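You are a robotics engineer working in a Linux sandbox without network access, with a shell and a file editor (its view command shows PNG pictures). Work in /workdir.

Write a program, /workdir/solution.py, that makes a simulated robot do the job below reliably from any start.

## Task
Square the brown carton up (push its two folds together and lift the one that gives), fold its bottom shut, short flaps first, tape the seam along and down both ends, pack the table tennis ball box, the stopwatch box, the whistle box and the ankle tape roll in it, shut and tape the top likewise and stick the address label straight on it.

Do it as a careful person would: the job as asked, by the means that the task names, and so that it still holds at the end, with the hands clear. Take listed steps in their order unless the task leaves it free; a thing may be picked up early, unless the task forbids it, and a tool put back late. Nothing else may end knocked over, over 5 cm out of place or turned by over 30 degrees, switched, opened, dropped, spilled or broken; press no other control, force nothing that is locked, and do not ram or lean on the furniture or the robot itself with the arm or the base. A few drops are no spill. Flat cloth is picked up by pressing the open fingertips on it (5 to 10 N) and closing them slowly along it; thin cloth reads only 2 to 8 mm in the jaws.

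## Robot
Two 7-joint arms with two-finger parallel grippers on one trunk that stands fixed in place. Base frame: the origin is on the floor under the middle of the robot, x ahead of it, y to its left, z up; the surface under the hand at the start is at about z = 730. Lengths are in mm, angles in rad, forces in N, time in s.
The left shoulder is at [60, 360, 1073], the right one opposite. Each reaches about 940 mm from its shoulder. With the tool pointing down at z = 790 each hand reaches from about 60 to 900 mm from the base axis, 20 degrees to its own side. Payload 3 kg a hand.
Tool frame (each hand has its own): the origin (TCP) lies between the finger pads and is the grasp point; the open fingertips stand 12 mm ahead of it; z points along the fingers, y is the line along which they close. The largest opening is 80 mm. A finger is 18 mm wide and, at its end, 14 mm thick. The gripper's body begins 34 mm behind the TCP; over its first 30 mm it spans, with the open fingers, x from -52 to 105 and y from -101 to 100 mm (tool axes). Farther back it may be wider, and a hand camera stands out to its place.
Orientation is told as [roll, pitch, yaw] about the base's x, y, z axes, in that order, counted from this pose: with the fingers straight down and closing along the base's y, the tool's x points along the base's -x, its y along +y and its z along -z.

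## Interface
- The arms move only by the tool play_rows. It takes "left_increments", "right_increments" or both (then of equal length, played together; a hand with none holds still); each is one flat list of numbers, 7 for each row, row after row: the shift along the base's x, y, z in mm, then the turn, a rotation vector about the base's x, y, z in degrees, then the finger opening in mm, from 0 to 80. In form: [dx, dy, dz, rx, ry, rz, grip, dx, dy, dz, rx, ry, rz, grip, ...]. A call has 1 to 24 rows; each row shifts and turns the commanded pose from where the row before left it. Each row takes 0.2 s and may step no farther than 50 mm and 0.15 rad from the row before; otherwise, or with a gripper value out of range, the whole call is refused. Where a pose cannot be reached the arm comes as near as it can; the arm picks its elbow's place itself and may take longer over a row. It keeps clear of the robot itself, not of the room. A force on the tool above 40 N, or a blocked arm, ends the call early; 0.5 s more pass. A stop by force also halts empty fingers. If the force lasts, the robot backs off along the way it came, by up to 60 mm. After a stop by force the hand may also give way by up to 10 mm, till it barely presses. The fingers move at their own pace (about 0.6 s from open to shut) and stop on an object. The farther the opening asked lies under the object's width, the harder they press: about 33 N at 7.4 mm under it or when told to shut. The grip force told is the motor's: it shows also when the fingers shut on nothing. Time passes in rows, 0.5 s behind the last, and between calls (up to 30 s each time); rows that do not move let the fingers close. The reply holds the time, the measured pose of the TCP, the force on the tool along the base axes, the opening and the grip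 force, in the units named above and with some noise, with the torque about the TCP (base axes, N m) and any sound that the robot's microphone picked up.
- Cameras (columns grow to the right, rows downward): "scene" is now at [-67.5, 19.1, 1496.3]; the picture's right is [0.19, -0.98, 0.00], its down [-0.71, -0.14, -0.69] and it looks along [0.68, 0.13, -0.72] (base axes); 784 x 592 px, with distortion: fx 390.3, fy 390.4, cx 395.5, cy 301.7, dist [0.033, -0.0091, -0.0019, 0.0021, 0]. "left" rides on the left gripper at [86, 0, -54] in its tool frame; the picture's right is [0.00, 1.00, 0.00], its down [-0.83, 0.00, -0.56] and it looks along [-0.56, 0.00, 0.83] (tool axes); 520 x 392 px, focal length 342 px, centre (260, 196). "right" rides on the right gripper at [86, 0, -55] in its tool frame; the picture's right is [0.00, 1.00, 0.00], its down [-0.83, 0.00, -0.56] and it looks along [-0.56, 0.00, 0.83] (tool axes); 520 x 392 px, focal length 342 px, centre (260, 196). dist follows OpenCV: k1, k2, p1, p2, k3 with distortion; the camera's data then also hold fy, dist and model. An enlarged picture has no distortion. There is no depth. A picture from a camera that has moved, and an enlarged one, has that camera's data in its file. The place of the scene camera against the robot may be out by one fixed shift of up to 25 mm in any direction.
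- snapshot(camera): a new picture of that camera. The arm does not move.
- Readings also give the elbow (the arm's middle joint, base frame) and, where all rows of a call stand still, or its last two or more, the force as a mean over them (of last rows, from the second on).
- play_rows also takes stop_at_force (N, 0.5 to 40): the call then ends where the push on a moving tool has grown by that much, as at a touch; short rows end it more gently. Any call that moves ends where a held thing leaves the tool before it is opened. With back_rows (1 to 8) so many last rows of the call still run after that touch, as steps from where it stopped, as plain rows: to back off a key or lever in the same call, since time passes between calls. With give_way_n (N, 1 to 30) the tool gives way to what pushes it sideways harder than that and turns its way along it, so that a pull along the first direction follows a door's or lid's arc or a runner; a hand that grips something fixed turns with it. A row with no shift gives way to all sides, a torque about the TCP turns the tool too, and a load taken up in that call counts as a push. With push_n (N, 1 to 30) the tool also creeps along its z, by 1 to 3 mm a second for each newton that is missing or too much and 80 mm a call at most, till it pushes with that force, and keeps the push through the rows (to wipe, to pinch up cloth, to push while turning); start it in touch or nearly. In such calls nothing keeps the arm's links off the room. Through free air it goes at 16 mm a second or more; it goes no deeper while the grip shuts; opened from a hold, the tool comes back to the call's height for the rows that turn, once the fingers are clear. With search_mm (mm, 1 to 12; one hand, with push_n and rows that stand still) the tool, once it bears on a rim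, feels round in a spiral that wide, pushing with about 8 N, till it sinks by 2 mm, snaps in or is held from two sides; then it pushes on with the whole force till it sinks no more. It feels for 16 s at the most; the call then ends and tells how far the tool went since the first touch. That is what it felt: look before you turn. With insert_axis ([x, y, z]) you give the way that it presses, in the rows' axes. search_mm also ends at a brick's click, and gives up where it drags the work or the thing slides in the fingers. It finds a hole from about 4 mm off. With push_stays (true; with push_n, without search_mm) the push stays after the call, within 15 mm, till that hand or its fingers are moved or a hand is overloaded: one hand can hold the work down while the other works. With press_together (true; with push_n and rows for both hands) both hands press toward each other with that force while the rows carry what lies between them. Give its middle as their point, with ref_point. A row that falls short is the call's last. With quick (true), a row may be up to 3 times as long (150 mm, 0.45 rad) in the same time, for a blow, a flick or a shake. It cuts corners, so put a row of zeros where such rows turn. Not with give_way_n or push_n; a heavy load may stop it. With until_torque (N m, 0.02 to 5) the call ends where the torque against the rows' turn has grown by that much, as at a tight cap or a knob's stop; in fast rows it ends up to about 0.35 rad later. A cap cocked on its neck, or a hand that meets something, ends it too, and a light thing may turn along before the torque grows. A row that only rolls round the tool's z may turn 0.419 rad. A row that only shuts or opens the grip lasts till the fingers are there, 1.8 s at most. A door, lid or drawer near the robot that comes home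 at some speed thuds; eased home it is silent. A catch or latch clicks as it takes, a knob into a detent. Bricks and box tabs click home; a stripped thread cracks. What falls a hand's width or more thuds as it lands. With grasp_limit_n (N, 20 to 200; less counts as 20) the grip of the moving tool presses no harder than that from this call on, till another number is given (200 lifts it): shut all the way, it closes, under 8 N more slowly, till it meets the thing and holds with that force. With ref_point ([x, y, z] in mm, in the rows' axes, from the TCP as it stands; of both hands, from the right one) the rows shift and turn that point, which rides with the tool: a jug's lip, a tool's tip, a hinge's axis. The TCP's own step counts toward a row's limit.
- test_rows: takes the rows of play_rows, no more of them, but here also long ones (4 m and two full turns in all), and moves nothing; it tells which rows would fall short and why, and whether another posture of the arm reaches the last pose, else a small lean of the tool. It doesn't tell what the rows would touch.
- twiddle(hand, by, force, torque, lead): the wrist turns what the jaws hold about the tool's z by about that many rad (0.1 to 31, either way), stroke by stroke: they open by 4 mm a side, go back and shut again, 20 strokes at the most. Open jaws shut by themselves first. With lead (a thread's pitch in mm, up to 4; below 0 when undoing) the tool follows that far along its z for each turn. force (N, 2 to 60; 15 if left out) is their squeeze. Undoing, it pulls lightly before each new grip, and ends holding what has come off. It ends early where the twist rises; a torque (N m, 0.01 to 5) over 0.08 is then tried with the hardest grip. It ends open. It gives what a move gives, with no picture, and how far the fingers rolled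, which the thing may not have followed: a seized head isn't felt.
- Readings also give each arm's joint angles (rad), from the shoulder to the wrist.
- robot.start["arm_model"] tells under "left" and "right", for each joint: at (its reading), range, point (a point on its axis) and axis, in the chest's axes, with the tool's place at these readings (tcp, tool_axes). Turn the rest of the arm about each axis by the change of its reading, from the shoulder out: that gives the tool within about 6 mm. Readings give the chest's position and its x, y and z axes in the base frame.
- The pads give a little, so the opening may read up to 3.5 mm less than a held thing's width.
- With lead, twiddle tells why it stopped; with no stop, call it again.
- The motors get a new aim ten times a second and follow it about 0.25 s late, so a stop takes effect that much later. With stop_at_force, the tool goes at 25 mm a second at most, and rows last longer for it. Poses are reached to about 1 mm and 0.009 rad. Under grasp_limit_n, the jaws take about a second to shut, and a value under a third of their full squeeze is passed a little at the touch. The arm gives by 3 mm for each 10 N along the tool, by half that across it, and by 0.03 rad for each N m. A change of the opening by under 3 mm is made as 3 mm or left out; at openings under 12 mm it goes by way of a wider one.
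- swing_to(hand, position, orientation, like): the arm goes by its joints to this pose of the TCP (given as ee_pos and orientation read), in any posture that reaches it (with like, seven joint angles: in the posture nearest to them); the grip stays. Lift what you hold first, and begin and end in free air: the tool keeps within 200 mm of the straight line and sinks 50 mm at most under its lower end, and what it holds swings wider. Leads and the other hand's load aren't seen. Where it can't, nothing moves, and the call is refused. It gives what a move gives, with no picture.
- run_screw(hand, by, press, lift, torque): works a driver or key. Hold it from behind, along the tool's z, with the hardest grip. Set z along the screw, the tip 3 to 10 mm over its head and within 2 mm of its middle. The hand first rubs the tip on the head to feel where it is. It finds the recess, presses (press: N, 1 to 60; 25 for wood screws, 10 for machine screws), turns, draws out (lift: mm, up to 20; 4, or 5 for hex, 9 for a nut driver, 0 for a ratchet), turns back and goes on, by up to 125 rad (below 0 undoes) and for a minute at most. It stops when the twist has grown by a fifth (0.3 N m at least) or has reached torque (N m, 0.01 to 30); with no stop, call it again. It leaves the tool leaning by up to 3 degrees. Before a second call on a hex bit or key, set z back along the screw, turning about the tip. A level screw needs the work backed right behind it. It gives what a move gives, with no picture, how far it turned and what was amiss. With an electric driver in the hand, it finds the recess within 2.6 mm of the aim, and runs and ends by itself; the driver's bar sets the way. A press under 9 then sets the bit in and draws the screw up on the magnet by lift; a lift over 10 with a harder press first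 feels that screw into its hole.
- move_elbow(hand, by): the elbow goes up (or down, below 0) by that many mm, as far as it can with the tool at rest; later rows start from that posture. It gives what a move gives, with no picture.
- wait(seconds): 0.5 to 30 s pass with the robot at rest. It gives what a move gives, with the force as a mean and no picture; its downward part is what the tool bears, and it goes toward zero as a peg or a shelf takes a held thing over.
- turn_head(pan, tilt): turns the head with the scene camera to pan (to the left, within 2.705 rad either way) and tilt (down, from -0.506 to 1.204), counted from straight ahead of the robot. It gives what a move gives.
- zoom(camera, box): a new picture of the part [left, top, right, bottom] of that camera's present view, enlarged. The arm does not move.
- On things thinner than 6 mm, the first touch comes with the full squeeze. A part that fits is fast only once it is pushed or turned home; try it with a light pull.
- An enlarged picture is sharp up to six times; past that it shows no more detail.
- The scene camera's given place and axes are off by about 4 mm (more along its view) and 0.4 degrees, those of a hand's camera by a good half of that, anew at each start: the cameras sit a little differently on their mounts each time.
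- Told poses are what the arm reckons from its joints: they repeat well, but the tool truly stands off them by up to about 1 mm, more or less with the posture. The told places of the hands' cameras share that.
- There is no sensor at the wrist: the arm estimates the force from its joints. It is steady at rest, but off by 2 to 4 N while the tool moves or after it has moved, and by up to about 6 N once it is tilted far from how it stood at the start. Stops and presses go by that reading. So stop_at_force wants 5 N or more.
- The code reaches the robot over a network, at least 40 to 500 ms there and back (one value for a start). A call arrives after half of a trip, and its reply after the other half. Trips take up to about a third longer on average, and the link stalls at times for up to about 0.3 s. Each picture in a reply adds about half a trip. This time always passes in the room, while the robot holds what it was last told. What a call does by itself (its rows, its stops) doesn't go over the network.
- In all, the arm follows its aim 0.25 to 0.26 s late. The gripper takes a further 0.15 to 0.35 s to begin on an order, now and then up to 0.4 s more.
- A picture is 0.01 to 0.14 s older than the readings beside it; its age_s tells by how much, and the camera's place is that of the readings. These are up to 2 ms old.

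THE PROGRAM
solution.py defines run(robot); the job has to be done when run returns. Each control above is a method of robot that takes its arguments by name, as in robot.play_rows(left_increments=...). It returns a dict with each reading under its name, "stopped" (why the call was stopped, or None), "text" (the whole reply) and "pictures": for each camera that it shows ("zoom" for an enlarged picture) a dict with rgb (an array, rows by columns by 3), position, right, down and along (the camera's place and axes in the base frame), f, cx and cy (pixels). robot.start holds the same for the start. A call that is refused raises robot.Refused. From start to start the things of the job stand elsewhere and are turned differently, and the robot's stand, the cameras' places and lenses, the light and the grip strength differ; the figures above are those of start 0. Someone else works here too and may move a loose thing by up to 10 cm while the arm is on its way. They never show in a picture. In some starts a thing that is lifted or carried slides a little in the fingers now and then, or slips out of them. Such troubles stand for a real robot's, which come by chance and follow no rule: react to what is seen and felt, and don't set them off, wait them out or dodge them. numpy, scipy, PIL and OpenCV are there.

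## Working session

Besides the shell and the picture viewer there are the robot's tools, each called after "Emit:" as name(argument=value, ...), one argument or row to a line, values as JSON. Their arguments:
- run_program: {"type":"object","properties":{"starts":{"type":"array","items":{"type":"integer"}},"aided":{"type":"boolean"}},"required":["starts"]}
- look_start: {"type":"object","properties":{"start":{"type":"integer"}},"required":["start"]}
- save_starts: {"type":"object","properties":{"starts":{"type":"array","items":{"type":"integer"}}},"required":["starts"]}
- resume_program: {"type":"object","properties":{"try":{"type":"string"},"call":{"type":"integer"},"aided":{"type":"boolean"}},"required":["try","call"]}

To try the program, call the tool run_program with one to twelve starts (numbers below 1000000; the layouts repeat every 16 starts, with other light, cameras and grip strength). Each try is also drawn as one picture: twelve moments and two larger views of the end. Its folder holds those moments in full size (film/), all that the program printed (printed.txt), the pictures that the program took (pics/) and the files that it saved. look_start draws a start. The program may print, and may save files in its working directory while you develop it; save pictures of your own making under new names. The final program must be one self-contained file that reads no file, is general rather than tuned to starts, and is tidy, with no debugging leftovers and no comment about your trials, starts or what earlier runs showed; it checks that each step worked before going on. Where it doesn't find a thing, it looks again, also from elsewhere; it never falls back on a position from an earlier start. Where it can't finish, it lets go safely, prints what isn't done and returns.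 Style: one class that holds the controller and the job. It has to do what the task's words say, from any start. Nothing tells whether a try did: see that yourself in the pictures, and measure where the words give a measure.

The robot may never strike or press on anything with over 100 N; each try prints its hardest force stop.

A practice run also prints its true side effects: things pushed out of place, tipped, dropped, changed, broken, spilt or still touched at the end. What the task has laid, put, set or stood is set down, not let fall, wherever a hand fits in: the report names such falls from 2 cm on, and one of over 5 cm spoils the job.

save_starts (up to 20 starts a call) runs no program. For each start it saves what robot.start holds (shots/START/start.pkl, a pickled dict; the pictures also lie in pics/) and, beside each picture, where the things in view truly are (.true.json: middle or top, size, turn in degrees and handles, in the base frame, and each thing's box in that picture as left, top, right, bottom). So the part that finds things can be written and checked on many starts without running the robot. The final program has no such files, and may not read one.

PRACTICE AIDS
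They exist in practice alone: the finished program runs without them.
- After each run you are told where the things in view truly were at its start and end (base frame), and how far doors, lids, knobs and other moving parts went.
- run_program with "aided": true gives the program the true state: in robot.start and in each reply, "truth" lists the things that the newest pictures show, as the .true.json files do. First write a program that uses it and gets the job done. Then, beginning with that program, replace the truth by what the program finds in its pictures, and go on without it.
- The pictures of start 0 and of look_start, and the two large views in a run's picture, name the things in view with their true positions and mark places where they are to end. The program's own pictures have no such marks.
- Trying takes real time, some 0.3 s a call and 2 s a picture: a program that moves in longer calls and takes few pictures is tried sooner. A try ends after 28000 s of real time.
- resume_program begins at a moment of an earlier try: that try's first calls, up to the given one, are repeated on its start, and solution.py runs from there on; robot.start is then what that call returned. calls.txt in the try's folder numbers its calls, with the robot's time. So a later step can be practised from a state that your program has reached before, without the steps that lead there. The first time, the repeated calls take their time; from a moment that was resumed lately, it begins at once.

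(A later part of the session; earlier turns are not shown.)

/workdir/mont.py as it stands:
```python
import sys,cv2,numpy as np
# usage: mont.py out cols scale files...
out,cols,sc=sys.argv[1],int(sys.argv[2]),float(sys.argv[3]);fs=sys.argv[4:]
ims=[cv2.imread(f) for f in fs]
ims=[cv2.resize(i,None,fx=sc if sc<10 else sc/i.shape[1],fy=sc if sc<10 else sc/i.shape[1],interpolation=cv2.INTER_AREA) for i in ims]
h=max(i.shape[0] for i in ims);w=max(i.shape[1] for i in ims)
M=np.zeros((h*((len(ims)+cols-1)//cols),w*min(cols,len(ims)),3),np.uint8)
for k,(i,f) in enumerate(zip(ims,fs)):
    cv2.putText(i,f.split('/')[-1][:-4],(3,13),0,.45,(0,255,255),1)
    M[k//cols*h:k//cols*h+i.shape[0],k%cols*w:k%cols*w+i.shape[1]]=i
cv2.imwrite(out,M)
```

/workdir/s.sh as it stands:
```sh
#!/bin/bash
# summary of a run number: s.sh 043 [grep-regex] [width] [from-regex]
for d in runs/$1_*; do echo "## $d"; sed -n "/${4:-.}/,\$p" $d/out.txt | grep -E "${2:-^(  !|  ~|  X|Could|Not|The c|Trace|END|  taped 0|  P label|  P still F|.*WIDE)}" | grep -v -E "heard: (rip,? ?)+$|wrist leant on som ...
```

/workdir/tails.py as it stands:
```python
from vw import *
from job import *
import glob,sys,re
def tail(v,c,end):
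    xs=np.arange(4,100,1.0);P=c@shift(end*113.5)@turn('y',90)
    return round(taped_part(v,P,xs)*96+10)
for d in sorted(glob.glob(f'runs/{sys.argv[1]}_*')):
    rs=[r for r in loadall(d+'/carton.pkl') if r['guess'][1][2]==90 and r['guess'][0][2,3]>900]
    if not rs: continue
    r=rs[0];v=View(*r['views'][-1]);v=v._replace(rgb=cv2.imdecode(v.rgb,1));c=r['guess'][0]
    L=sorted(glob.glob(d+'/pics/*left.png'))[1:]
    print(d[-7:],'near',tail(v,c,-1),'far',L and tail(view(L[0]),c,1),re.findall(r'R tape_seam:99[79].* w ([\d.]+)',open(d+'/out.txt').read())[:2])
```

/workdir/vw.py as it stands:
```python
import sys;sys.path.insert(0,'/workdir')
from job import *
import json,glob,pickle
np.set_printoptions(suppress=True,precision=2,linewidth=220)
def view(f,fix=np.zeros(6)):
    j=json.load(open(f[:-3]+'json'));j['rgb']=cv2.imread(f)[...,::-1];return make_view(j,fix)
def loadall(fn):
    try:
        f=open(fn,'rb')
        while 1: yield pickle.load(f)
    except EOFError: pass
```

```bash
cd /workdir && ./s.sh 069 | head -70
```

```text
## runs/069_start45
! c131 heard: snap
~ c175 table tennis ball box moved (-27,24,0) t 0
P still False 29.8
! c260 the left wrist leant on something, up to 13 N
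! c261 the left wrist leant on something, up to 15 N
! c262 the left wrist leant on something, up to 15 N
! c366 heard: snap
~ c394 address label moved (7,-3,11) t 0
~ c396 address label moved (2,1,9) t 19
P label 0.83 (0.2,38.2,-0.3)
The carton is packed, taped and labelled.
END t778.9 real962
## runs/069_start46
! c133 heard: snap
! c212 heard: thud | stopped in row 5 (left hand): the held thing left the tool
X move:515 < move:1407 < take:1167 < pack:1187
Could not pack the stopwatch box: stopped in row 5 (left hand): the held thing left the tool; the commanded pose is now the measured one
~ c231 stopwatch box moved (0,4,0) t 0
~ c233 stopwatch box moved (4,-1,0) t 0
! c233 stopped in row 4 (left hand): the held thing left the tool
X move:515 < move:1407 < take:1167 < pack:1187
Could not pack the stopwatch box: stopped in row 4 (left hand): the held thing left the tool; the commanded pose is now the measured one
~ c279 whistle box moved (-66,-66,0) t 0
P still False 68.4
! c303 the left wrist leant on something, up to 10 N
! c304 the left wrist leant on something, up to 13 N
! c305 the left wrist leant on something, up to 12 N
! c409 heard: snap
~ c436 address label moved (7,2,9) t 0
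~ c437 address label moved (1,1,3) t 0
~ c438 address label moved (1,0,9) t 20
P label 0.85 (-2.9,35.8,0.2)
The carton is packed, taped and labelled.
END t793.2 real992
## runs/069_start47
~ c46 table tennis ball box moved (0,25,0) t 0
~ c46 stopwatch box moved (0,25,0) t 0
~ c46 whistle box moved (0,25,0) t 0
~ c46 ankle tape roll moved (0,25,0) t 0
~ c46 red tape gun moved (4,-16,0) t 0
~ c48 tape gun board moved (5,-15,0) t 0
~ c50 gear board moved (0,25,0) t 0
! c166 heard: snap
~ c216 table tennis ball box moved (5,-5,0) t 0
! c216 stopped in row 5 (left hand): the held thing left the tool
X move:515 < move:1407 < take:1165 < pack:1187
Could not pack the table tennis ball box: stopped in row 5 (left hand): the held thing left the tool; the commanded pose is now the measured one
! c305 the left wrist leant on something, up to 11 N
! c414 heard: snap
~ c445 address label moved (4,1,12) t 0
~ c447 address label moved (3,1,9) t 21
P label 0.84 (-4.2,37.4,-0.3)
The carton is packed, taped and labelled.
END t928.2 real1087
```

Emit:
run_program(
  starts=[48,49,50,51,52,53,55,60],
  aided=true,
)

```text
start 48: the program ran to its end; ended at 821 s after 418 calls; force stops 0; side effects: none; picture: runs/070_start48/film.png
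truly, at the start (base frame, mm): brown carton middle [569.0, 23.0, 732.0], turned -92.0 degrees; table tennis ball box middle [531.0, 422.0, 761.0], turned 3.0 degrees; brown carton inside top [525.0, 24.0, 813.0], turned -92.0 degrees; stopwatch box middle [580.0, 345.0, 755.0], turned 3.0 degrees; whistle box middle [470.0, 344.0, 754.0], turned 3.0 degrees; ankle tape roll middle [504.0, 272.0, 759.0], turned 3.0 degrees; address label middle [732.0, 255.0, 805.0], turned -88.0 degrees; brown carton back wall middle [564.0, -137.0, 741.0], turned to 178.0 degrees (shut 90.0, open 0.0); brown carton back bottom flap middle [473.0, -134.0, 741.0], turned to 0.0 degrees (shut 90.0, open 0.0); brown carton front bottom flap middle [478.0, 26.0, 732.0], turned to 0.0 degrees (shut 90.0, open 0.0); brown carton left wall middle [570.0, 53.0, 738.0], turned to 2.0 degrees (shut 90.0, open 0.0); brown carton left bottom flap middle [483.0, 56.0, 738.0], turned to 0.0 degrees (shut 90.0, open 0.0); brown carton back top flap middle [655.0, -140.0, 741.0], turned to 0.0 degrees (shut 90.0, open 0.0); brown carton front top flap middle [661.0, 20.0, 732.0], turned to 0.0 degrees (shut 90.0, open 0.0); brown carton left top flap middle [658.0, 50.0, 738.0], turned to 0.0 degrees (shut 90.0, open 0.0); gear board middle [535.0, 347.0, 735.0], turned 3.0 degrees
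truly, at the end (base frame, mm): brown carton middle [552.0, 51.0, 782.0], turned 21.0 degrees; address label middle [562.0, 6.0, 835.0], turned -70.0 degrees; gear board middle [535.0, 347.0, 735.0], turned 3.0 degrees; red tape gun middle [609.0, -352.0, 769.0], turned 3.0 degrees; brown carton left top flap middle [514.0, -51.0, 829.0], turned to 90.0 degrees (shut 90.0, open 0.0); tape gun board middle [614.0, -357.0, 735.0], turned -87.0 degrees; brown carton back top flap middle [595.0, -65.0, 833.0], turned to 90.2 degrees (shut 90.0, open 0.0); brown carton left wall middle [476.0, -65.0, 782.0], turned to 90.2 degrees (shut 90.0, open 0.0); brown carton back wall middle [609.0, -103.0, 782.0], turned to 89.8 degrees (shut 90.0, open 0.0); brown carton front top flap middle [567.0, 13.0, 833.0], turned to 90.2 degrees (shut 90.0, open 0.0); blue plug middle [713.0, 404.0, 737.0], turned 90.0 degrees; brown carton left bottom flap middle [514.0, -51.0, 735.0], turned to 89.7 degrees (shut 90.0, open 0.0); blue plug middle [713.0, 436.0, 737.0], turned 90.0 degrees
truly, parts that move: brown carton back wall turns from 90 (shut) to 0 (open) degrees: 178 at the start, 45 to 178 on the way, 89.8 at the end; brown carton back bottom flap turns from 90 (shut) to 0 (open) degrees: 0 at the start, -4.5 to 90.3 on the way, 90 at the end; brown carton front bottom flap turns from 90 (shut) to 0 (open) degrees: 0 at the start, -1.2 to 90.3 on the way, 90 at the end; brown carton left wall turns from 90 (shut) to 0 (open) degrees: 2 at the start, 2 to 135 on the way, 90.2 at the end; brown carton left bottom flap turns from 90 (shut) to 0 (open) degrees: 0 at the start, 0 to 122.3 on the way, 89.7 at the end; brown carton back top flap turns from 90 (shut) to 0 (open)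 degrees: 0 at the start, -10.2 to 90.3 on the way, 90.2 at the end; brown carton front top flap turns from 90 (shut) to 0 (open) degrees: 0 at the start, -3 to 90.3 on the way, 90.2 at the end; brown carton left top flap turns from 90 (shut) to 0 (open) degrees: 0 at the start, -1.5 to 116.4 on the way, 90 at the end

start 49: the program ran to its end; ended at 783 s after 413 calls; force stops 0; side effects: none; picture: runs/070_start49/film.png
truly, at the start (base frame, mm): brown carton middle [658.0, 55.0, 732.0], turned -90.0 degrees; table tennis ball box middle [514.0, 314.0, 761.0], turned 95.0 degrees; brown carton inside top [613.0, 55.0, 813.0], turned -90.0 degrees; stopwatch box middle [590.0, 366.0, 755.0], turned 95.0 degrees; whistle box middle [595.0, 256.0, 754.0], turned 95.0 degrees; ankle tape roll middle [666.0, 293.0, 759.0], turned 95.0 degrees; address label middle [797.0, 295.0, 805.0], turned -90.0 degrees; brown carton back bottom flap middle [567.0, -105.0, 741.0], turned to 0.0 degrees (shut 90.0, open 0.0); brown carton front bottom flap middle [567.0, 55.0, 732.0], turned to 0.0 degrees (shut 90.0, open 0.0); brown carton back wall middle [658.0, -105.0, 741.0], turned to 178.0 degrees (shut 90.0, open 0.0); brown carton left bottom flap middle [571.0, 85.0, 738.0], turned to 0.0 degrees (shut 90.0, open 0.0); gear board middle [589.0, 321.0, 735.0], turned 95.0 degrees; brown carton left wall middle [658.0, 85.0, 738.0], turned to 2.0 degrees (shut 90.0, open 0.0); brown carton back top flap middle [749.0, -105.0, 741.0], turned to 0.0 degrees (shut 90.0, open 0.0); brown carton front top flap middle [749.0, 55.0, 732.0], turned to 0.0 degrees (shut 90.0, open 0.0); brown carton left top flap middle [745.0, 85.0, 738.0],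 turned to 0.0 degrees (shut 90.0, open 0.0)
truly, at the end (base frame, mm): brown carton middle [552.0, 49.0, 782.0], turned 21.0 degrees; address label middle [567.0, 7.0, 835.0], turned -69.0 degrees; gear board middle [589.0, 321.0, 735.0], turned 95.0 degrees; brown carton left top flap middle [515.0, -53.0, 829.0], turned to 90.0 degrees (shut 90.0, open 0.0); brown carton back top flap middle [596.0, -66.0, 833.0], turned to 90.2 degrees (shut 90.0, open 0.0); red tape gun middle [662.0, -335.0, 769.0], turned 1.0 degrees; brown carton left wall middle [477.0, -68.0, 782.0], turned to 90.1 degrees (shut 90.0, open 0.0); brown carton back wall middle [610.0, -104.0, 782.0], turned to 89.9 degrees (shut 90.0, open 0.0); tape gun board middle [668.0, -340.0, 735.0], turned -90.0 degrees; brown carton front top flap middle [566.0, 11.0, 833.0], turned to 90.3 degrees (shut 90.0, open 0.0); brown carton left bottom flap middle [515.0, -53.0, 735.0], turned to 89.7 degrees (shut 90.0, open 0.0)
truly, parts that move: brown carton back bottom flap turns from 90 (shut) to 0 (open) degrees: 0 at the start, -4.7 to 90.3 on the way, 90 at the end; brown carton front bottom flap turns from 90 (shut) to 0 (open) degrees: 0 at the start, -0.8 to 90.3 on the way, 90 at the end; brown carton back wall turns from 90 (shut) to 0 (open) degrees: 178 at the start, 45 to 178 on the way, 89.9 at the end; brown carton left bottom flap turns from 90 (shut) to 0 (open) degrees: 0 at the start, 0 to 121.8 on the way, 89.7 at the end; brown carton left wall turns from 90 (shut) to 0 (open) degrees: 2 at the start, 2 to 135 on the way, 90.1 at the end; brown carton back top flap turns from 90 (shut) to 0 (open) degrees: 0 at the start, -9.9 to 90.3 on the way, 90.2 at the end; brown carton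 front top flap turns from 90 (shut) to 0 (open) degrees: 0 at the start, -2.5 to 90.3 on the way, 90.3 at the end; brown carton left top flap turns from 90 (shut) to 0 (open) degrees: 0 at the start, -1.5 to 116.5 on the way, 90 at the end

start 50: the program ran to its end; ended at 878 s after 434 calls; force stops 0; side effects: none; picture: runs/070_start50/film.png
truly, at the start (base frame, mm): brown carton middle [566.0, -68.0, 732.0], turned 17.0 degrees; table tennis ball box middle [549.0, 274.0, 761.0], turned -175.0 degrees; brown carton inside top [579.0, -111.0, 813.0], turned 17.0 degrees; stopwatch box middle [498.0, 350.0, 755.0], turned -175.0 degrees; whistle box middle [608.0, 355.0, 754.0], turned -175.0 degrees; ankle tape roll middle [571.0, 426.0, 759.0], turned -175.0 degrees; address label middle [735.0, 213.0, 805.0], turned -68.0 degrees; brown carton left bottom flap middle [563.0, -161.0, 738.0], turned to 0.0 degrees (shut 90.0, open 0.0); brown carton front bottom flap middle [593.0, -156.0, 732.0], turned to 0.0 degrees (shut 90.0, open 0.0); brown carton left wall middle [537.0, -77.0, 738.0], turned to 2.0 degrees (shut 90.0, open 0.0); gear board middle [543.0, 349.0, 735.0], turned -175.0 degrees; red tape gun middle [617.0, -356.0, 769.0], turned -8.0 degrees; brown carton left top flap middle [511.0, 6.0, 738.0], turned to 0.0 degrees (shut 90.0, open 0.0); brown carton front top flap middle [539.0, 19.0, 732.0], turned to 0.0 degrees (shut 90.0, open 0.0); brown carton back bottom flap middle [746.0, -108.0, 741.0], turned to 0.0 degrees (shut 90.0, open 0.0); tape gun board middle [623.0, -362.0, 735.0], turned -98.0 degrees
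truly, at the end (base frame, mm): brown carton middle [551.0, 47.0, 782.0], turned 20.0 degrees; table tennis ball box middle [494.0, -56.0, 758.0], turned 110.0 degrees; address label middle [564.0, 9.0, 835.0], turned -69.0 degrees; gear board middle [543.0, 349.0, 735.0], turned -175.0 degrees; red tape gun middle [619.0, -356.0, 769.0], turned -8.0 degrees; brown carton left top flap middle [512.0, -54.0, 829.0], turned to 89.9 degrees (shut 90.0, open 0.0); tape gun board middle [623.0, -362.0, 735.0], turned -98.0 degrees; brown carton back top flap middle [593.0, -68.0, 833.0], turned to 90.2 degrees (shut 90.0, open 0.0); brown carton left wall middle [474.0, -68.0, 782.0], turned to 90.0 degrees (shut 90.0, open 0.0); brown carton back wall middle [607.0, -106.0, 782.0], turned to 90.0 degrees (shut 90.0, open 0.0); brown carton front top flap middle [565.0, 9.0, 833.0], turned to 90.2 degrees (shut 90.0, open 0.0); blue plug middle [713.0, 404.0, 737.0], turned 90.0 degrees; blue plug middle [713.0, 436.0, 737.0], turned 90.0 degrees
truly, parts that move: brown carton left bottom flap turns from 90 (shut) to 0 (open) degrees: 0 at the start, 0 to 123 on the way, 89.7 at the end; brown carton front bottom flap turns from 90 (shut) to 0 (open) degrees: 0 at the start, -1 to 90.3 on the way, 90 at the end; brown carton left wall turns from 90 (shut) to 0 (open) degrees: 2 at the start, 2 to 135 on the way, 90 at the end; brown carton left top flap turns from 90 (shut) to 0 (open) degrees: 0 at the start, -0.9 to 115.8 on the way, 89.9 at the end; brown carton front top flap turns from 90 (shut) to 0 (open) degrees: 0 at the start, -2.9 to 90.3 on the way, 90.2 at the end; brown carton back bottom flap turns from 90 (shut) to 0 (open) degrees: 0 at the start, -4.2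 to 90.3 on the way, 90 at the end; brown carton back top flap turns from 90 (shut) to 0 (open) degrees: 0 at the start, -10.4 to 90.3 on the way, 90.2 at the end; brown carton right top flap turns from 90 (shut) to 0 (open) degrees: -0 at the start, -0.1 to 120.2 on the way, 90 at the end

start 51: the program ran to its end; ended at 892 s after 489 calls; force stops 0; side effects: none; picture: runs/070_start51/film.png
truly, at the start (base frame, mm): brown carton middle [573.0, 62.0, 732.0], turned -75.0 degrees; table tennis ball box middle [614.0, 326.0, 761.0], turned -86.0 degrees; brown carton inside top [530.0, 51.0, 813.0], turned -75.0 degrees; stopwatch box middle [537.0, 276.0, 755.0], turned -86.0 degrees; whistle box middle [535.0, 386.0, 754.0], turned -86.0 degrees; ankle tape roll middle [463.0, 352.0, 759.0], turned -86.0 degrees; address label middle [736.0, 272.0, 805.0], turned -108.0 degrees; gear board middle [539.0, 322.0, 735.0], turned -86.0 degrees; brown carton back top flap middle [702.0, -69.0, 741.0], turned to 0.0 degrees (shut 90.0, open 0.0); brown carton back wall middle [614.0, -92.0, 741.0], turned to 178.0 degrees (shut 90.0, open 0.0); brown carton front top flap middle [661.0, 86.0, 732.0], turned to 0.0 degrees (shut 90.0, open 0.0); brown carton left top flap middle [650.0, 114.0, 738.0], turned to 0.0 degrees (shut 90.0, open 0.0); brown carton left wall middle [565.0, 91.0, 738.0], turned to 2.0 degrees (shut 90.0, open 0.0); brown carton back bottom flap middle [525.0, -116.0, 741.0], turned to 0.0 degrees (shut 90.0, open 0.0); blue plug middle [713.0, 454.0, 737.0], turned 90.0 degrees; blue plug middle [713.0, 486.0, 737.0], turned 90.0 degrees
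truly, at the end (base frame, mm): brown carton middle [552.0, 50.0, 782.0], turned 21.0 degrees; address label middle [568.0, 8.0, 835.0], turned -69.0 degrees; gear board middle [539.0, 322.0, 735.0], turned -86.0 degrees; red tape gun middle [618.0, -358.0, 769.0], turned 3.0 degrees; brown carton left top flap middle [514.0, -52.0, 829.0], turned to 90.0 degrees (shut 90.0, open 0.0); tape gun board middle [622.0, -364.0, 735.0], turned -87.0 degrees; brown carton back top flap middle [595.0, -65.0, 833.0], turned to 90.2 degrees (shut 90.0, open 0.0); brown carton left wall middle [476.0, -66.0, 782.0], turned to 90.1 degrees (shut 90.0, open 0.0); brown carton back wall middle [610.0, -103.0, 782.0], turned to 89.9 degrees (shut 90.0, open 0.0); brown carton front top flap middle [566.0, 12.0, 833.0], turned to 90.3 degrees (shut 90.0, open 0.0); brown carton left bottom flap middle [514.0, -52.0, 735.0], turned to 89.7 degrees (shut 90.0, open 0.0)
truly, parts that move: brown carton back top flap turns from 90 (shut) to 0 (open) degrees: 0 at the start, -9.9 to 90.3 on the way, 90.2 at the end; brown carton back wall turns from 90 (shut) to 0 (open) degrees: 178 at the start, 45 to 178 on the way, 89.9 at the end; brown carton front top flap turns from 90 (shut) to 0 (open) degrees: 0 at the start, -2.7 to 90.3 on the way, 90.3 at the end; brown carton left top flap turns from 90 (shut) to 0 (open) degrees: 0 at the start, -1.5 to 115.8 on the way, 90 at the end; brown carton left wall turns from 90 (shut) to 0 (open) degrees: 2 at the start, 2 to 135 on the way, 90.1 at the end; brown carton back bottom flap turns from 90 (shut) to 0 (open) degrees: 0 at the start, -4.2 to 90.3 on the way, 90 at the end; brown carton front bottom flap turns from 90 (shut) to 0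 (open) degrees: 0 at the start, -1.1 to 90.3 on the way, 90 at the end; brown carton left bottom flap turns from 90 (shut) to 0 (open) degrees: 0 at the start, 0 to 123 on the way, 89.7 at the end

start 52: the program ran to its end; ended at 687 s after 399 calls; force stops 0; side effects: gear balls is still touched; gear watch is still touched; parcel front top is still touched; parcel back top is still touched; picture: runs/070_start52/film.png
truly, at the start (base frame, mm): brown carton middle [410.0, 133.0, 732.0], turned -94.0 degrees; table tennis ball box middle [324.0, 408.0, 761.0], turned 85.0 degrees; brown carton inside top [365.0, 136.0, 813.0], turned -94.0 degrees; stopwatch box middle [408.0, 445.0, 755.0], turned 85.0 degrees; whistle box middle [393.0, 336.0, 754.0], turned 85.0 degrees; ankle tape roll middle [469.0, 359.0, 759.0], turned 85.0 degrees; address label middle [589.0, 260.0, 805.0], turned -70.0 degrees; brown carton left top flap middle [499.0, 158.0, 738.0], turned to 0.0 degrees (shut 90.0, open 0.0); brown carton front top flap middle [501.0, 127.0, 732.0], turned to 0.0 degrees (shut 90.0, open 0.0); brown carton left wall middle [412.0, 163.0, 738.0], turned to 2.0 degrees (shut 90.0, open 0.0); brown carton back top flap middle [491.0, -32.0, 741.0], turned to 0.0 degrees (shut 90.0, open 0.0); brown carton back wall middle [400.0, -27.0, 741.0], turned to 178.0 degrees (shut 90.0, open 0.0); brown carton left bottom flap middle [324.0, 168.0, 738.0], turned to 0.0 degrees (shut 90.0, open 0.0); gear board middle [399.0, 401.0, 735.0], turned 85.0 degrees; brown carton front bottom flap middle [319.0, 139.0, 732.0], turned to 0.0 degrees (shut 90.0, open 0.0); brown carton back bottom flap middle [309.0, -21.0, 741.0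], turned to 0.0 degrees (shut 90.0, open 0.0)
truly, at the end (base frame, mm): brown carton middle [358.0, 334.0, 1068.0], turned 86.0 degrees; table tennis ball box middle [423.0, 265.0, 1055.0], turned 149.0 degrees; stopwatch box middle [459.0, 410.0, 1068.0], turned 175.0 degrees; whistle box middle [393.0, 336.0, 754.0], turned 85.0 degrees; ankle tape roll middle [470.0, 359.0, 759.0], turned 85.0 degrees; address label middle [589.0, 260.0, 805.0], turned -70.0 degrees; brown carton back bottom flap middle [488.0, 326.0, 1045.0], turned to 89.9 degrees (shut 90.0, open 0.0); brown carton front bottom flap middle [408.0, 334.0, 1027.0], turned to 89.9 degrees (shut 90.0, open 0.0); brown carton back wall middle [517.0, 319.0, 1104.0], turned to 90.0 degrees (shut 90.0, open 0.0); brown carton right bottom flap middle [453.0, 400.0, 1046.0], turned to 89.7 degrees (shut 90.0, open 0.0); brown carton left bottom flap middle [443.0, 259.0, 1034.0], turned to 89.7 degrees (shut 90.0, open 0.0); brown carton right wall middle [445.0, 438.0, 1095.0], turned to 90.0 degrees (shut 90.0, open 0.0); brown carton left wall middle [429.0, 215.0, 1077.0], turned to 90.0 degrees (shut 90.0, open 0.0); brown carton back top flap middle [499.0, 313.0, 1193.0], turned to -4.3 degrees (shut 90.0, open 0.0); brown carton front top flap middle [335.0, 328.0, 1156.0], turned to -2.6 degrees (shut 90.0, open 0.0); brown carton right top flap middle [425.0, 432.0, 1180.0], turned to -0.1 degrees (shut 90.0, open 0.0)
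truly, parts that move: brown carton left top flap turns from 90 (shut) to 0 (open) degrees: 0 at the start, -1.4 to 0 on the way, -1.3 at the end; brown carton front top flap turns from 90 (shut) to 0 (open) degrees: 0 at the start, -2.6 to 1.9 on the way, -2.6 at the end; brown carton left wall turns from 90 (shut) to 0 (open) degrees: 2 at the start, 2 to 135 on the way, 90 at the end; brown carton back top flap turns from 90 (shut) to 0 (open) degrees: 0 at the start, -10.5 to 3.6 on the way, -4.3 at the end; brown carton back wall turns from 90 (shut) to 0 (open) degrees: 178 at the start, 45 to 178 on the way, 90 at the end; brown carton left bottom flap turns from 90 (shut) to 0 (open) degrees: 0 at the start, 0 to 122.2 on the way, 89.7 at the end; brown carton front bottom flap turns from 90 (shut) to 0 (open) degrees: 0 at the start, -0.8 to 90.3 on the way, 89.9 at the end; brown carton back bottom flap turns from 90 (shut) to 0 (open) degrees: 0 at the start, -4.5 to 90.3 on the way, 89.9 at the end

start 53: the program ran to its end; ended at 795 s after 415 calls; force stops 0; side effects: none; picture: runs/070_start53/film.png
truly, at the start (base frame, mm): brown carton middle [608.0, 5.0, 732.0], turned -90.0 degrees; table tennis ball box middle [633.0, 260.0, 761.0], turned -90.0 degrees; brown carton inside top [563.0, 5.0, 813.0], turned -90.0 degrees; stopwatch box middle [553.0, 215.0, 755.0], turned -90.0 degrees; whistle box middle [558.0, 325.0, 754.0], turned -90.0 degrees; ankle tape roll middle [484.0, 295.0, 759.0], turned -90.0 degrees; address label middle [747.0, 245.0, 805.0], turned -90.0 degrees; brown carton front bottom flap middle [517.0, 5.0, 732.0], turned to 0.0 degrees (shut 90.0, open 0.0); brown carton left bottom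 flap middle [521.0, 35.0, 738.0], turned to 0.0 degrees (shut 90.0, open 0.0); brown carton left wall middle [608.0, 35.0, 738.0], turned to 2.0 degrees (shut 90.0, open 0.0); brown carton back bottom flap middle [517.0, -155.0, 741.0], turned to 0.0 degrees (shut 90.0, open 0.0); brown carton back wall middle [608.0, -155.0, 741.0], turned to 178.0 degrees (shut 90.0, open 0.0); brown carton right bottom flap middle [521.0, -185.0, 735.0], turned to -0.0 degrees (shut 90.0, open 0.0); brown carton front top flap middle [699.0, 5.0, 732.0], turned to 0.0 degrees (shut 90.0, open 0.0); brown carton left top flap middle [695.0, 35.0, 738.0], turned to 0.0 degrees (shut 90.0, open 0.0); brown carton back top flap middle [699.0, -155.0, 741.0], turned to 0.0 degrees (shut 90.0, open 0.0)
truly, at the end (base frame, mm): brown carton middle [551.0, 27.0, 782.0], turned 22.0 degrees; address label middle [565.0, -14.0, 835.0], turned -69.0 degrees; brown carton left top flap middle [515.0, -76.0, 829.0], turned to 89.9 degrees (shut 90.0, open 0.0); red tape gun middle [613.0, -383.0, 769.0], turned 1.0 degrees; gear board middle [558.0, 260.0, 735.0], turned -90.0 degrees; brown carton back top flap middle [596.0, -88.0, 833.0], turned to 90.2 degrees (shut 90.0, open 0.0); brown carton left wall middle [477.0, -91.0, 782.0], turned to 90.0 degrees (shut 90.0, open 0.0); tape gun board middle [618.0, -390.0, 735.0], turned -90.0 degrees; brown carton back wall middle [611.0, -126.0, 782.0], turned to 90.0 degrees (shut 90.0, open 0.0); brown carton front top flap middle [566.0, -11.0, 833.0], turned to 90.2 degrees (shut 90.0, open 0.0); brown carton left bottom flap middle [515.0, -76.0, 735.0], turned to 89.7 degrees (shut 90.0, open 0.0); brown carton right top flap middle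 [647.0, -23.0, 829.0], turned to 89.9 degrees (shut 90.0, open 0.0); blue plug middle [713.0, 404.0, 737.0], turned 90.0 degrees; blue plug middle [713.0, 436.0, 737.0], turned 90.0 degrees
truly, parts that move: brown carton front bottom flap turns from 90 (shut) to 0 (open) degrees: 0 at the start, -2.3 to 90.3 on the way, 90 at the end; brown carton left bottom flap turns from 90 (shut) to 0 (open) degrees: 0 at the start, 0 to 120 on the way, 89.7 at the end; brown carton left wall turns from 90 (shut) to 0 (open) degrees: 2 at the start, 2 to 135 on the way, 90 at the end; brown carton back bottom flap turns from 90 (shut) to 0 (open) degrees: 0 at the start, -4.4 to 90.3 on the way, 90 at the end; brown carton back wall turns from 90 (shut) to 0 (open) degrees: 178 at the start, 45 to 178 on the way, 90 at the end; brown carton right bottom flap turns from 90 (shut) to 0 (open) degrees: -0 at the start, -0 to 121.6 on the way, 89.7 at the end; brown carton front top flap turns from 90 (shut) to 0 (open) degrees: 0 at the start, -2.6 to 90.3 on the way, 90.2 at the end; brown carton left top flap turns from 90 (shut) to 0 (open) degrees: 0 at the start, -1.5 to 116.8 on the way, 89.9 at the end

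start 55: the program ran to its end; ended at 747 s after 427 calls; force stops 1, the hardest at 40 N; side effects: none; picture: runs/070_start55/film.png
truly, at the start (base frame, mm): brown carton middle [535.0, 53.0, 732.0], turned -80.0 degrees; table tennis ball box middle [518.0, 293.0, 761.0], turned -95.0 degrees; brown carton inside top [491.0, 45.0, 813.0], turned -80.0 degrees; stopwatch box middle [435.0, 256.0, 755.0], turned -95.0 degrees; whistle box middle [449.0, 365.0, 754.0], turned -95.0 degrees; ankle tape roll middle [373.0, 342.0, 759.0], turned -95.0 degrees; address label middle [671.0, 261.0, 805.0], turned -90.0 degrees; gear board middle [444.0, 300.0, 735.0], turned -95.0 degrees; carton leaflet middle [882.0, -57.0, 863.0], turned -81.0 degrees; brown carton back top flap middle [652.0, -88.0, 741.0], turned to 0.0 degrees (shut 90.0, open 0.0); brown carton front top flap middle [625.0, 69.0, 732.0], turned to 0.0 degrees (shut 90.0, open 0.0); brown carton left top flap middle [616.0, 98.0, 738.0], turned to 0.0 degrees (shut 90.0, open 0.0); brown carton back wall middle [562.0, -104.0, 741.0], turned to 178.0 degrees (shut 90.0, open 0.0); blue plug middle [613.0, 454.0, 737.0], turned 90.0 degrees; brown carton left wall middle [529.0, 83.0, 738.0], turned to 2.0 degrees (shut 90.0, open 0.0); blue plug middle [613.0, 486.0, 737.0], turned 90.0 degrees
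truly, at the end (base frame, mm): brown carton middle [553.0, 51.0, 782.0], turned 21.0 degrees; address label middle [567.0, 5.0, 835.0], turned -72.0 degrees; red tape gun middle [514.0, -326.0, 769.0], turned 2.0 degrees; gear board middle [444.0, 300.0, 735.0], turned -95.0 degrees; tape gun board middle [517.0, -333.0, 735.0], turned -88.0 degrees; brown carton left top flap middle [516.0, -51.0, 829.0], turned to 90.0 degrees (shut 90.0, open 0.0); brown carton back top flap middle [597.0, -64.0, 833.0], turned to 90.2 degrees (shut 90.0, open 0.0); brown carton left wall middle [478.0, -66.0, 782.0], turned to 90.0 degrees (shut 90.0, open 0.0); blue plug middle [613.0, 454.0, 737.0], turned 90.0 degrees; brown carton back wall middle [612.0, -102.0, 782.0], turned to 90.0 degrees (shut 90.0, open 0.0); label feeder middle [697.0, 261.0, 767.0], turned -90.0 degrees; blue plug middle [613.0, 486.0, 737.0], turned 90.0 degrees; brown carton front top flap middle [568.0, 13.0, 833.0], turned to 90.2 degrees (shut 90.0, open 0.0); yellow plug middle [613.0, 514.0, 737.0], turned 90.0 degrees; yellow plug middle [613.0, 546.0, 737.0], turned 90.0 degrees; brown carton left bottom flap middle [516.0, -51.0, 735.0], turned to 89.7 degrees (shut 90.0, open 0.0)
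truly, parts that move: brown carton back top flap turns from 90 (shut) to 0 (open) degrees: 0 at the start, -10.4 to 90.3 on the way, 90.2 at the end; brown carton front top flap turns from 90 (shut) to 0 (open) degrees: 0 at the start, -2.6 to 90.3 on the way, 90.2 at the end; brown carton left top flap turns from 90 (shut) to 0 (open) degrees: 0 at the start, -1.5 to 116.2 on the way, 90 at the end; brown carton back wall turns from 90 (shut) to 0 (open) degrees: 178 at the start, 45 to 178 on the way, 90 at the end; brown carton left wall turns from 90 (shut) to 0 (open) degrees: 2 at the start, 2 to 135 on the way, 90 at the end; brown carton back bottom flap turns from 90 (shut) to 0 (open) degrees: 0 at the start, -4.3 to 90.3 on the way, 90 at the end; brown carton front bottom flap turns from 90 (shut) to 0 (open) degrees: 0 at the start, -1.4 to 90.3 on the way, 90 at the end; brown carton right bottom flap turns from 90 (shut) to 0 (open) degrees: -0 at the start, -0 to 122.4 on the way, 89.7 at the end

start 60: the program ran to its end; ended at 933 s after 437 calls; force stops 0; side effects: none; picture: runs/070_start60/film.png
truly, at the start (base frame, mm): brown carton middle [673.0, 5.0, 732.0], turned -99.0 degrees; table tennis ball box middle [733.0, 260.0, 761.0], turned -90.0 degrees; brown carton inside top [629.0, 12.0, 813.0], turned -99.0 degrees; stopwatch box middle [653.0, 215.0, 755.0], turned -90.0 degrees; whistle box middle [658.0, 325.0, 754.0], turned -90.0 degrees; ankle tape roll middle [584.0, 295.0, 759.0], turned -90.0 degrees; address label middle [842.0, 264.0, 805.0], turned -96.0 degrees; brown carton back wall middle [649.0, -153.0, 741.0], turned to 178.0 degrees (shut 90.0, open 0.0); brown carton back bottom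 flap middle [559.0, -139.0, 741.0], turned to 0.0 degrees (shut 90.0, open 0.0); brown carton right bottom flap middle [558.0, -169.0, 735.0], turned to -0.0 degrees (shut 90.0, open 0.0); brown carton back top flap middle [740.0, -166.0, 741.0], turned to 0.0 degrees (shut 90.0, open 0.0); gear board middle [658.0, 260.0, 735.0], turned -90.0 degrees; red tape gun middle [717.0, -372.0, 769.0], turned -9.0 degrees; brown carton front bottom flap middle [583.0, 19.0, 732.0], turned to 0.0 degrees (shut 90.0, open 0.0); brown carton left wall middle [678.0, 35.0, 738.0], turned to 2.0 degrees (shut 90.0, open 0.0); brown carton front top flap middle [763.0, -8.0, 732.0], turned to 0.0 degrees (shut 90.0, open 0.0)
truly, at the end (base frame, mm): brown carton middle [583.0, 20.0, 782.0], turned 16.0 degrees; address label middle [594.0, -23.0, 835.0], turned -74.0 degrees; brown carton left top flap middle [537.0, -78.0, 829.0], turned to 90.0 degrees (shut 90.0, open 0.0); brown carton back top flap middle [616.0, -98.0, 833.0], turned to 90.2 degrees (shut 90.0, open 0.0); brown carton left wall middle [498.0, -90.0, 782.0], turned to 90.0 degrees (shut 90.0, open 0.0); brown carton back wall middle [628.0, -137.0, 782.0], turned to 90.0 degrees (shut 90.0, open 0.0); gear board middle [658.0, 260.0, 735.0], turned -90.0 degrees; brown carton front top flap middle [594.0, -19.0, 833.0], turned to 90.3 degrees (shut 90.0, open 0.0); red tape gun middle [718.0, -373.0, 769.0], turned -8.0 degrees; brown carton left bottom flap middle [537.0, -78.0, 735.0], turned to 89.7 degrees (shut 90.0, open 0.0); tape gun board middle [723.0, -379.0, 735.0], turned -99.0 degrees; brown carton right top flap middle [673.0, -39.0, 829.0], turned to 90.0 degrees (shut 90.0, open 0.0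)
truly, parts that move: brown carton back wall turns from 90 (shut) to 0 (open) degrees: 178 at the start, 45 to 178 on the way, 90 at the end; brown carton back bottom flap turns from 90 (shut) to 0 (open) degrees: 0 at the start, -4.2 to 90.3 on the way, 90 at the end; brown carton right bottom flap turns from 90 (shut) to 0 (open) degrees: -0 at the start, -0 to 122.2 on the way, 89.7 at the end; brown carton back top flap turns from 90 (shut) to 0 (open) degrees: 0 at the start, -10.6 to 90.3 on the way, 90.2 at the end; brown carton front bottom flap turns from 90 (shut) to 0 (open) degrees: 0 at the start, -1.3 to 90.3 on the way, 90 at the end; brown carton left wall turns from 90 (shut) to 0 (open) degrees: 2 at the start, 2 to 135 on the way, 90 at the end; brown carton front top flap turns from 90 (shut) to 0 (open) degrees: 0 at the start, -2.6 to 90.3 on the way, 90.3 at the end; brown carton left bottom flap turns from 90 (shut) to 0 (open) degrees: 0 at the start, 0 to 121.4 on the way, 89.7 at the end
```

```bash
cd /workdir && sed -i 's/wrist leant on something, up to \[0-9\] N|/wrist leant on something, up to (1[0-4]|[0-9]) N|heard: snap$|address label moved|/' s.sh && ./s.sh 070 | head -90; python3 tails.py 070
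```

```text
## runs/070_start48
P label 0.86 (-7.3,37.4,-0.3)
The carton is packed, taped and labelled.
END t820.2 real962
## runs/070_start49
P label 0.84 (-0.6,37.8,0.3)
The carton is packed, taped and labelled.
END t782.7 real905
## runs/070_start50
! c265 the left wrist leant on something, up to 15 N
! c266 the left wrist leant on something, up to 17 N
! c267 the left wrist leant on something, up to 17 N
P label 0.87 (-1.4,41.6,0.7)
The carton is packed, taped and labelled.
END t877.3 real1013
## runs/070_start51
~ c184 table tennis ball box moved (4,42,1) t 0
! c236 heard: thud | stopped in row 4 (left hand): the held thing left the tool
X move:515 < move:1407 < take:1167 < pack:1187
Could not pack the stopwatch box: stopped in row 4 (left hand): the held thing left the tool; the commanded pose is now the measured one
~ c289 whistle box moved (-1,94,-10) t 0
! c289 stopped in row 5 (left hand): the held thing left the tool
X move:515 < move:1407 < take:1167 < pack:1187
Could not pack the whistle box: stopped in row 5 (left hand): the held thing left the tool; the commanded pose is now the measured one
P label 0.83 (0.2,37.3,0.3)
The carton is packed, taped and labelled.
END t891.0 real1001
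## runs/070_start52
~ c183 table tennis ball box moved (-4,0,1) t 1
~ c201 table tennis ball box moved (-3,1,0) t 1
~ c218 table tennis ball box moved (-4,1,0) t 1
! c241 stopped in row 7 (left hand): touch
! c266 stopped in row 7 (left hand): touch
! c295 stopped in row 6 (left hand): touch
X pack:1194
Could not pack the stopwatch box: the stopwatch box is not to be seen in the carton
X pack:1194
Could not pack the stopwatch box: the stopwatch box is not to be seen in the carton
X pack:1194
Could not pack the stopwatch box: the stopwatch box is not to be seen in the carton
Not done: pack the stopwatch box, pack the whistle box, pack the ankle tape roll, set the carton straight for its top, fold the short top flaps, fold 
END t686.7 real750
## runs/070_start53
P label 0.86 (-1.8,39.4,-0.6)
The carton is packed, taped and labelled.
END t794.2 real903
## runs/070_start55
! c55 stopped in row 8 (left hand): passed its limit at 40 N (the readings are from after the stop)
! c244 stopped in row 9 (left hand): touch
~ c245 whistle box moved (-3,0,1) t 2
! c360 heard: rip, snap, rip
P label 0.85 (-3.6,34.2,-2.6)
The carton is packed, taped and labelled.
END t746.9 real899
## runs/070_start60
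~ c183 table tennis ball box moved (0,-42,0) t 0
P label 0.83 (-1.2,37.8,0.3)
The carton is packed, taped and labelled.
END t931.6 real1016
start48 near 61 far 63 []
start49 near 61 far 71 []
start50 near 63 far 57 []
start51 near 65 far 62 []
start52 near 61 far 74 []
start53 near 64 far 59 []
start55 near 64 far 66 []
start60 near 63 far 62 []
```

```bash
cd /workdir && sed -n '/== pack the stopwatch/,/X pack/p' runs/070_start52/out.txt | sed -E 's/ ey -?[0-9]+ q \([^)]*\)//; s/^ +//' | grep -v -E "home:|grasp:|take:|^P (whis|ankle)" | cut -c1-140 | head -60; grep -n "def pack\b\|def pack(" solution.py; ls runs/070_start52/pics | grep left.png | tr '\n' ' '
```

```text
== pack the stopwatch box c314 t580.7 real602
P stopwatch box (408,447,85) s0.65 err (1.9,0.3,-0.4) z740.0 t0
P still True 5.8
P carton c330 s0.46 (561,-31,25) err (1.8,-1.8,0.1) shear 0.0/None [0, 0, 0, 0] 
T (559,-30,829,25) t 90 tabl(-60,14,737)y-29t0
L set_down:1212 c331 (564,-38,974) e (1.0,-1.2,-1.3) F (-1,0,-2) w 51.0 
L enter:1206 c333 (567,-41,817) e (1.8,-0.3,-3.1) F (0,-2,-0) w 51.0 
L set_down:1216 c334 (578,-33,775) e (1.3,-0.5,-3.1) F (1,2,0) w 51.0 
L set_down:1221 c335 (578,-33,775) e (1.2,-0.6,-3.1) F (2,0,-0) w 72.0 
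L set_down:1223 c336 (570,-37,800) e (0.5,-0.7,-2.7) F (-0,1,-1) w 72.0 
L shove:1231 c337 (540,-50,800) e (1.1,0.4,-3.1) F (-0,-0,-4) w 23.7 
L shove:1232 c338 (540,-50,769) e (1.2,0.2,-2.9) F (-0,-1,-1) w 0.0 
L shove:1234 c339 (562,-41,770) e (1.1,-0.9,-2.3) F (0,-4,0) w 78.8 
L set_down:1226 c340 (565,-37,972) e (1.2,-0.4,-3.4) F (1,-2,-4) w 78.8 
L packed_at:1238 c341 (565,-37,971) e (1.1,-0.5,-3.7) F (0,-2,-3) w 78.8 
X pack:1194
== pack the stopwatch box c348 t640.4 real673
P stopwatch box None s0.66 err 
P stopwatch box None s0.66 err 
L packed_at:1238 c358 (563,-36,974) e (-0.9,0.0,-1.3) F (-1,0,-4) w 79.3 
X pack:1194
== pack the stopwatch box c365 t655.6 real697
P stopwatch box None s0.66 err 
P stopwatch box None s0.66 err 
L packed_at:1238 c375 (563,-36,974) e (-0.3,0.4,-0.9) F (-1,-0,-3) w 79.6 
X pack:1194
== pack the stopwatch box c382 t671.1 real723
P stopwatch box None s0.66 err 
P stopwatch box None s0.66 err 
L packed_at:1238 c392 (563,-36,974) e (-0.4,0.2,-0.6) F (2,-0,-3) w 79.6 
X pack:1194
1185:    def pack(self, good):
000_left.png 188_left.png 218_left.png 237_left.png 343_left.png 357_left.png 372_left.png 390_left.png 392_left.png 407_left.png 409_left.png 425_left.png 427_left.png 442_left.png 444_left.png 
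```

```bash
cd /workdir && sed -n '/== pack the table/,/== pack the stop/p' runs/070_start52/out.txt | sed -E 's/ ey -?[0-9]+ q \([^)]*\)//; s/^ +//' | grep -v -E "home:|^P (whis|ankle|stop)" | cut -c1-120 | head -64; python3 mont.py v/m.png 3 500 runs/070_start52/pics/{188,218,237,343,357,372}_left.png
```

```text
== pack the table tennis ball box c168 t343.0 real363
P table tennis ball box (324,409,85) s0.69 err (1.3,0.2,-0.3) z740.0 t0
L grasp:1128 c179 (322,399,970) e (-0.5,-0.3,0.5) F (0,-1,-1) w 67.3 
L grasp:1129 c180 (322,399,811) e (-0.8,-0.6,-0.4) F (0,1,-2) w 67.3 
P still True 2.0
L grasp:1131 c182 (322,399,778) e (-0.5,-0.7,-0.6) F (2,-0,-3) w 67.3 
~ c183 table tennis ball box moved (-4,0,1) t 1
L grasp:1133 c183 (322,399,779) e (-0.9,-0.7,0.0) F (2,-0,-3) w 45.5 
L grasp:1138 c184 (322,399,778) e (-0.9,-0.7,-0.9) F (1,-1,-3) w 68.4 
P table tennis ball box (319,410,83) s0.69 err (1.7,0.8,-0.5) z740.0 t0
L grasp:1128 c197 (319,400,970) e (1.1,-0.1,0.8) F (0,-4,-4) w 68.4 
L grasp:1129 c198 (319,400,811) e (0.5,0.1,-0.1) F (0,-1,-1) w 68.4 
P still True 2.0
L grasp:1131 c200 (319,400,778) e (0.7,0.3,-0.5) F (-1,-0,-2) w 68.4 
~ c201 table tennis ball box moved (-3,1,0) t 1
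L grasp:1133 c201 (318,400,779) e (0.4,0.2,0.2) F (-2,0,2) w 45.5 
L grasp:1138 c202 (318,400,778) e (0.3,0.3,-0.7) F (-2,1,-2) w 68.4 
P table tennis ball box (316,410,81) s0.71 err (1.3,0.4,0.2) z740.0 t0
L grasp:1128 c215 (315,400,969) e (0.5,-0.9,0.3) F (0,-1,-1) w 68.4 
L grasp:1129 c216 (315,400,811) e (0.7,-0.3,0.0) F (0,-2,-1) w 68.4 
L grasp:1131 c217 (315,400,779) e (0.6,-0.6,-0.4) F (0,1,-1) w 68.4 
~ c218 table tennis ball box moved (-4,1,0) t 1
L grasp:1133 c218 (315,400,779) e (0.5,-0.7,0.0) F (-1,2,3) w 45.5 
L grasp:1138 c219 (315,400,778) e (0.5,-0.9,-0.9) F (-0,1,-1) w 68.4 
P table tennis ball box (312,411,80) s0.71 err (1.0,0.8,-0.3) z740.0 t0
L grasp:1128 c234 (321,460,970) e (-0.1,-0.6,0.7) F (-1,-2,-1) w 68.4 
L grasp:1129 c235 (322,460,811) e (0.7,-0.6,0.3) F (-0,-0,-2) w 68.4 
L grasp:1131 c236 (322,460,779) e (0.6,-0.1,0.0) F (-0,-0,-2) w 68.4 
L grasp:1133 c237 (322,460,779) e (0.6,-0.6,0.0) F (-0,-0,-2) w 39.8 
L take:1165 c238 (322,460,824) e (0.2,-0.7,0.4) F (0,1,-0) w 39.8 
L put_good_back:607 c239 (322,460,999) e (0.6,-0.2,0.0) F (1,0,-0) w 39.8 
L lay_down:599 c240 (321,461,808) e (0.2,-0.1,-0.6) F (1,1,-0) w 39.8 
! c241 stopped in row 7 (left hand): changed by as much as was asked; cp now lies on the row's line, as far along as the
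L lay_down:600 c241 (321,460,779) e (0.0,0.0,0.0) F (2,1,0) w 39.8 
L lay_down:601 c242 (321,460,779) e (0.0,0.0,0.0) F (2,1,-0) w 63.7 
L lay_down:603 c243 (321,461,849) e (0.0,0.2,-0.4) F (-2,-0,-2) w 63.7 
P table tennis ball box (312,410,80) s0.61 err (1.1,0.6,-0.2) z740.0 t0
L grasp:1128 c259 (320,460,970) e (-0.2,0.7,0.6) F (0,-0,2) w 67.6 
L grasp:1129 c260 (321,460,811) e (0.3,0.8,-0.3) F (-0,1,-0) w 67.6 
L grasp:1131 c261 (320,460,778) e (-0.2,0.7,-0.6) F (1,-0,1) w 67.6 
L grasp:1133 c262 (320,460,779) e (-0.1,0.6,-0.4) F (1,-0,1) w 39.5 
L take:1165 c263 (320,460,824) e (0.0,0.2,-0.2) F (-1,1,-2) w 39.5 
L put_good_back:607 c264 (320,461,999) e (-0.5,0.3,0.3) F (1,-0,-2) w 39.5 
L lay_down:599 c265 (321,462,809) e (-0.0,0.8,-0.4) F (1,1,0) w 39.5 
! c266 stopped in row 7 (left hand): changed by as much as was asked; cp now lies on the row's line, as far along as the
L lay_down:600 c266 (321,461,779) e (0.0,0.0,0.0) F (1,4,1) w 39.5 
L lay_down:601 c267 (321,461,779) e (-0.1,0.0,0.1) F (1,4,-1) w 63.4 
L lay_down:603 c268 (321,461,849) e (-0.3,0.5,-0.3) F (-0,2,-1) w 63.4 
P table tennis ball box (312,411,80) s0.58 err (1.7,0.6,-0.2) z740.0 t0
L grasp:1128 c281 (310,401,969) e (0.0,0.3,0.0) F (1,-1,-0) w 68.4 
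L grasp:1129 c282 (310,401,811) e (0.0,0.0,0.1) F (-1,-2,-1) w 68.4 
L grasp:1131 c283 (310,401,779) e (0.2,0.0,0.1) F (-0,0,-2) w 68.4 
~ c284 table tennis ball box moved (-5,0,0) t 1
L grasp:1133 c284 (310,401,780) e (0.1,-0.1,0.6) F (-1,1,2) w 43.7 
L take:1165 c285 (310,401,823) e (0.2,0.1,-0.7) F (0,1,-2) w 43.7 
L take:1167 c286 (309,401,990) e (-0.5,-0.2,-0.4) F (2,-1,-3) w 43.7 
P carton c287 s0.53 (562,-21,27) err (-0.6,0.5,-0.2) shear 0.0/None [0, 0, 0, 0] 
T (563,-21,829,27) t 90
L set_down:1212 c288 (565,-24,974) e (-0.1,2.0,-1.2) F (0,0,-1) w 43.7 
L enter:1206 c290 (568,-30,818) e (0.5,0.6,-2.5) F (-1,-0,-2) w 43.7 
L set_down:1216 c291 (542,-39,777) e (0.0,0.8,-2.0) F (0,-1,-0) w 43.4 
L set_down:1221 c292 (542,-39,777) e (0.2,0.8,-1.7) F (0,-2,-1) w 62.4 
L set_down:1223 c293 (555,-32,802) e (-0.0,1.0,-1.6) F (1,-0,-2) w 62.4 
L shove:1231 c294 (574,-23,802) e (-0.1,0.4,-1.6) F (3,-1,-3) w 27.6 
```

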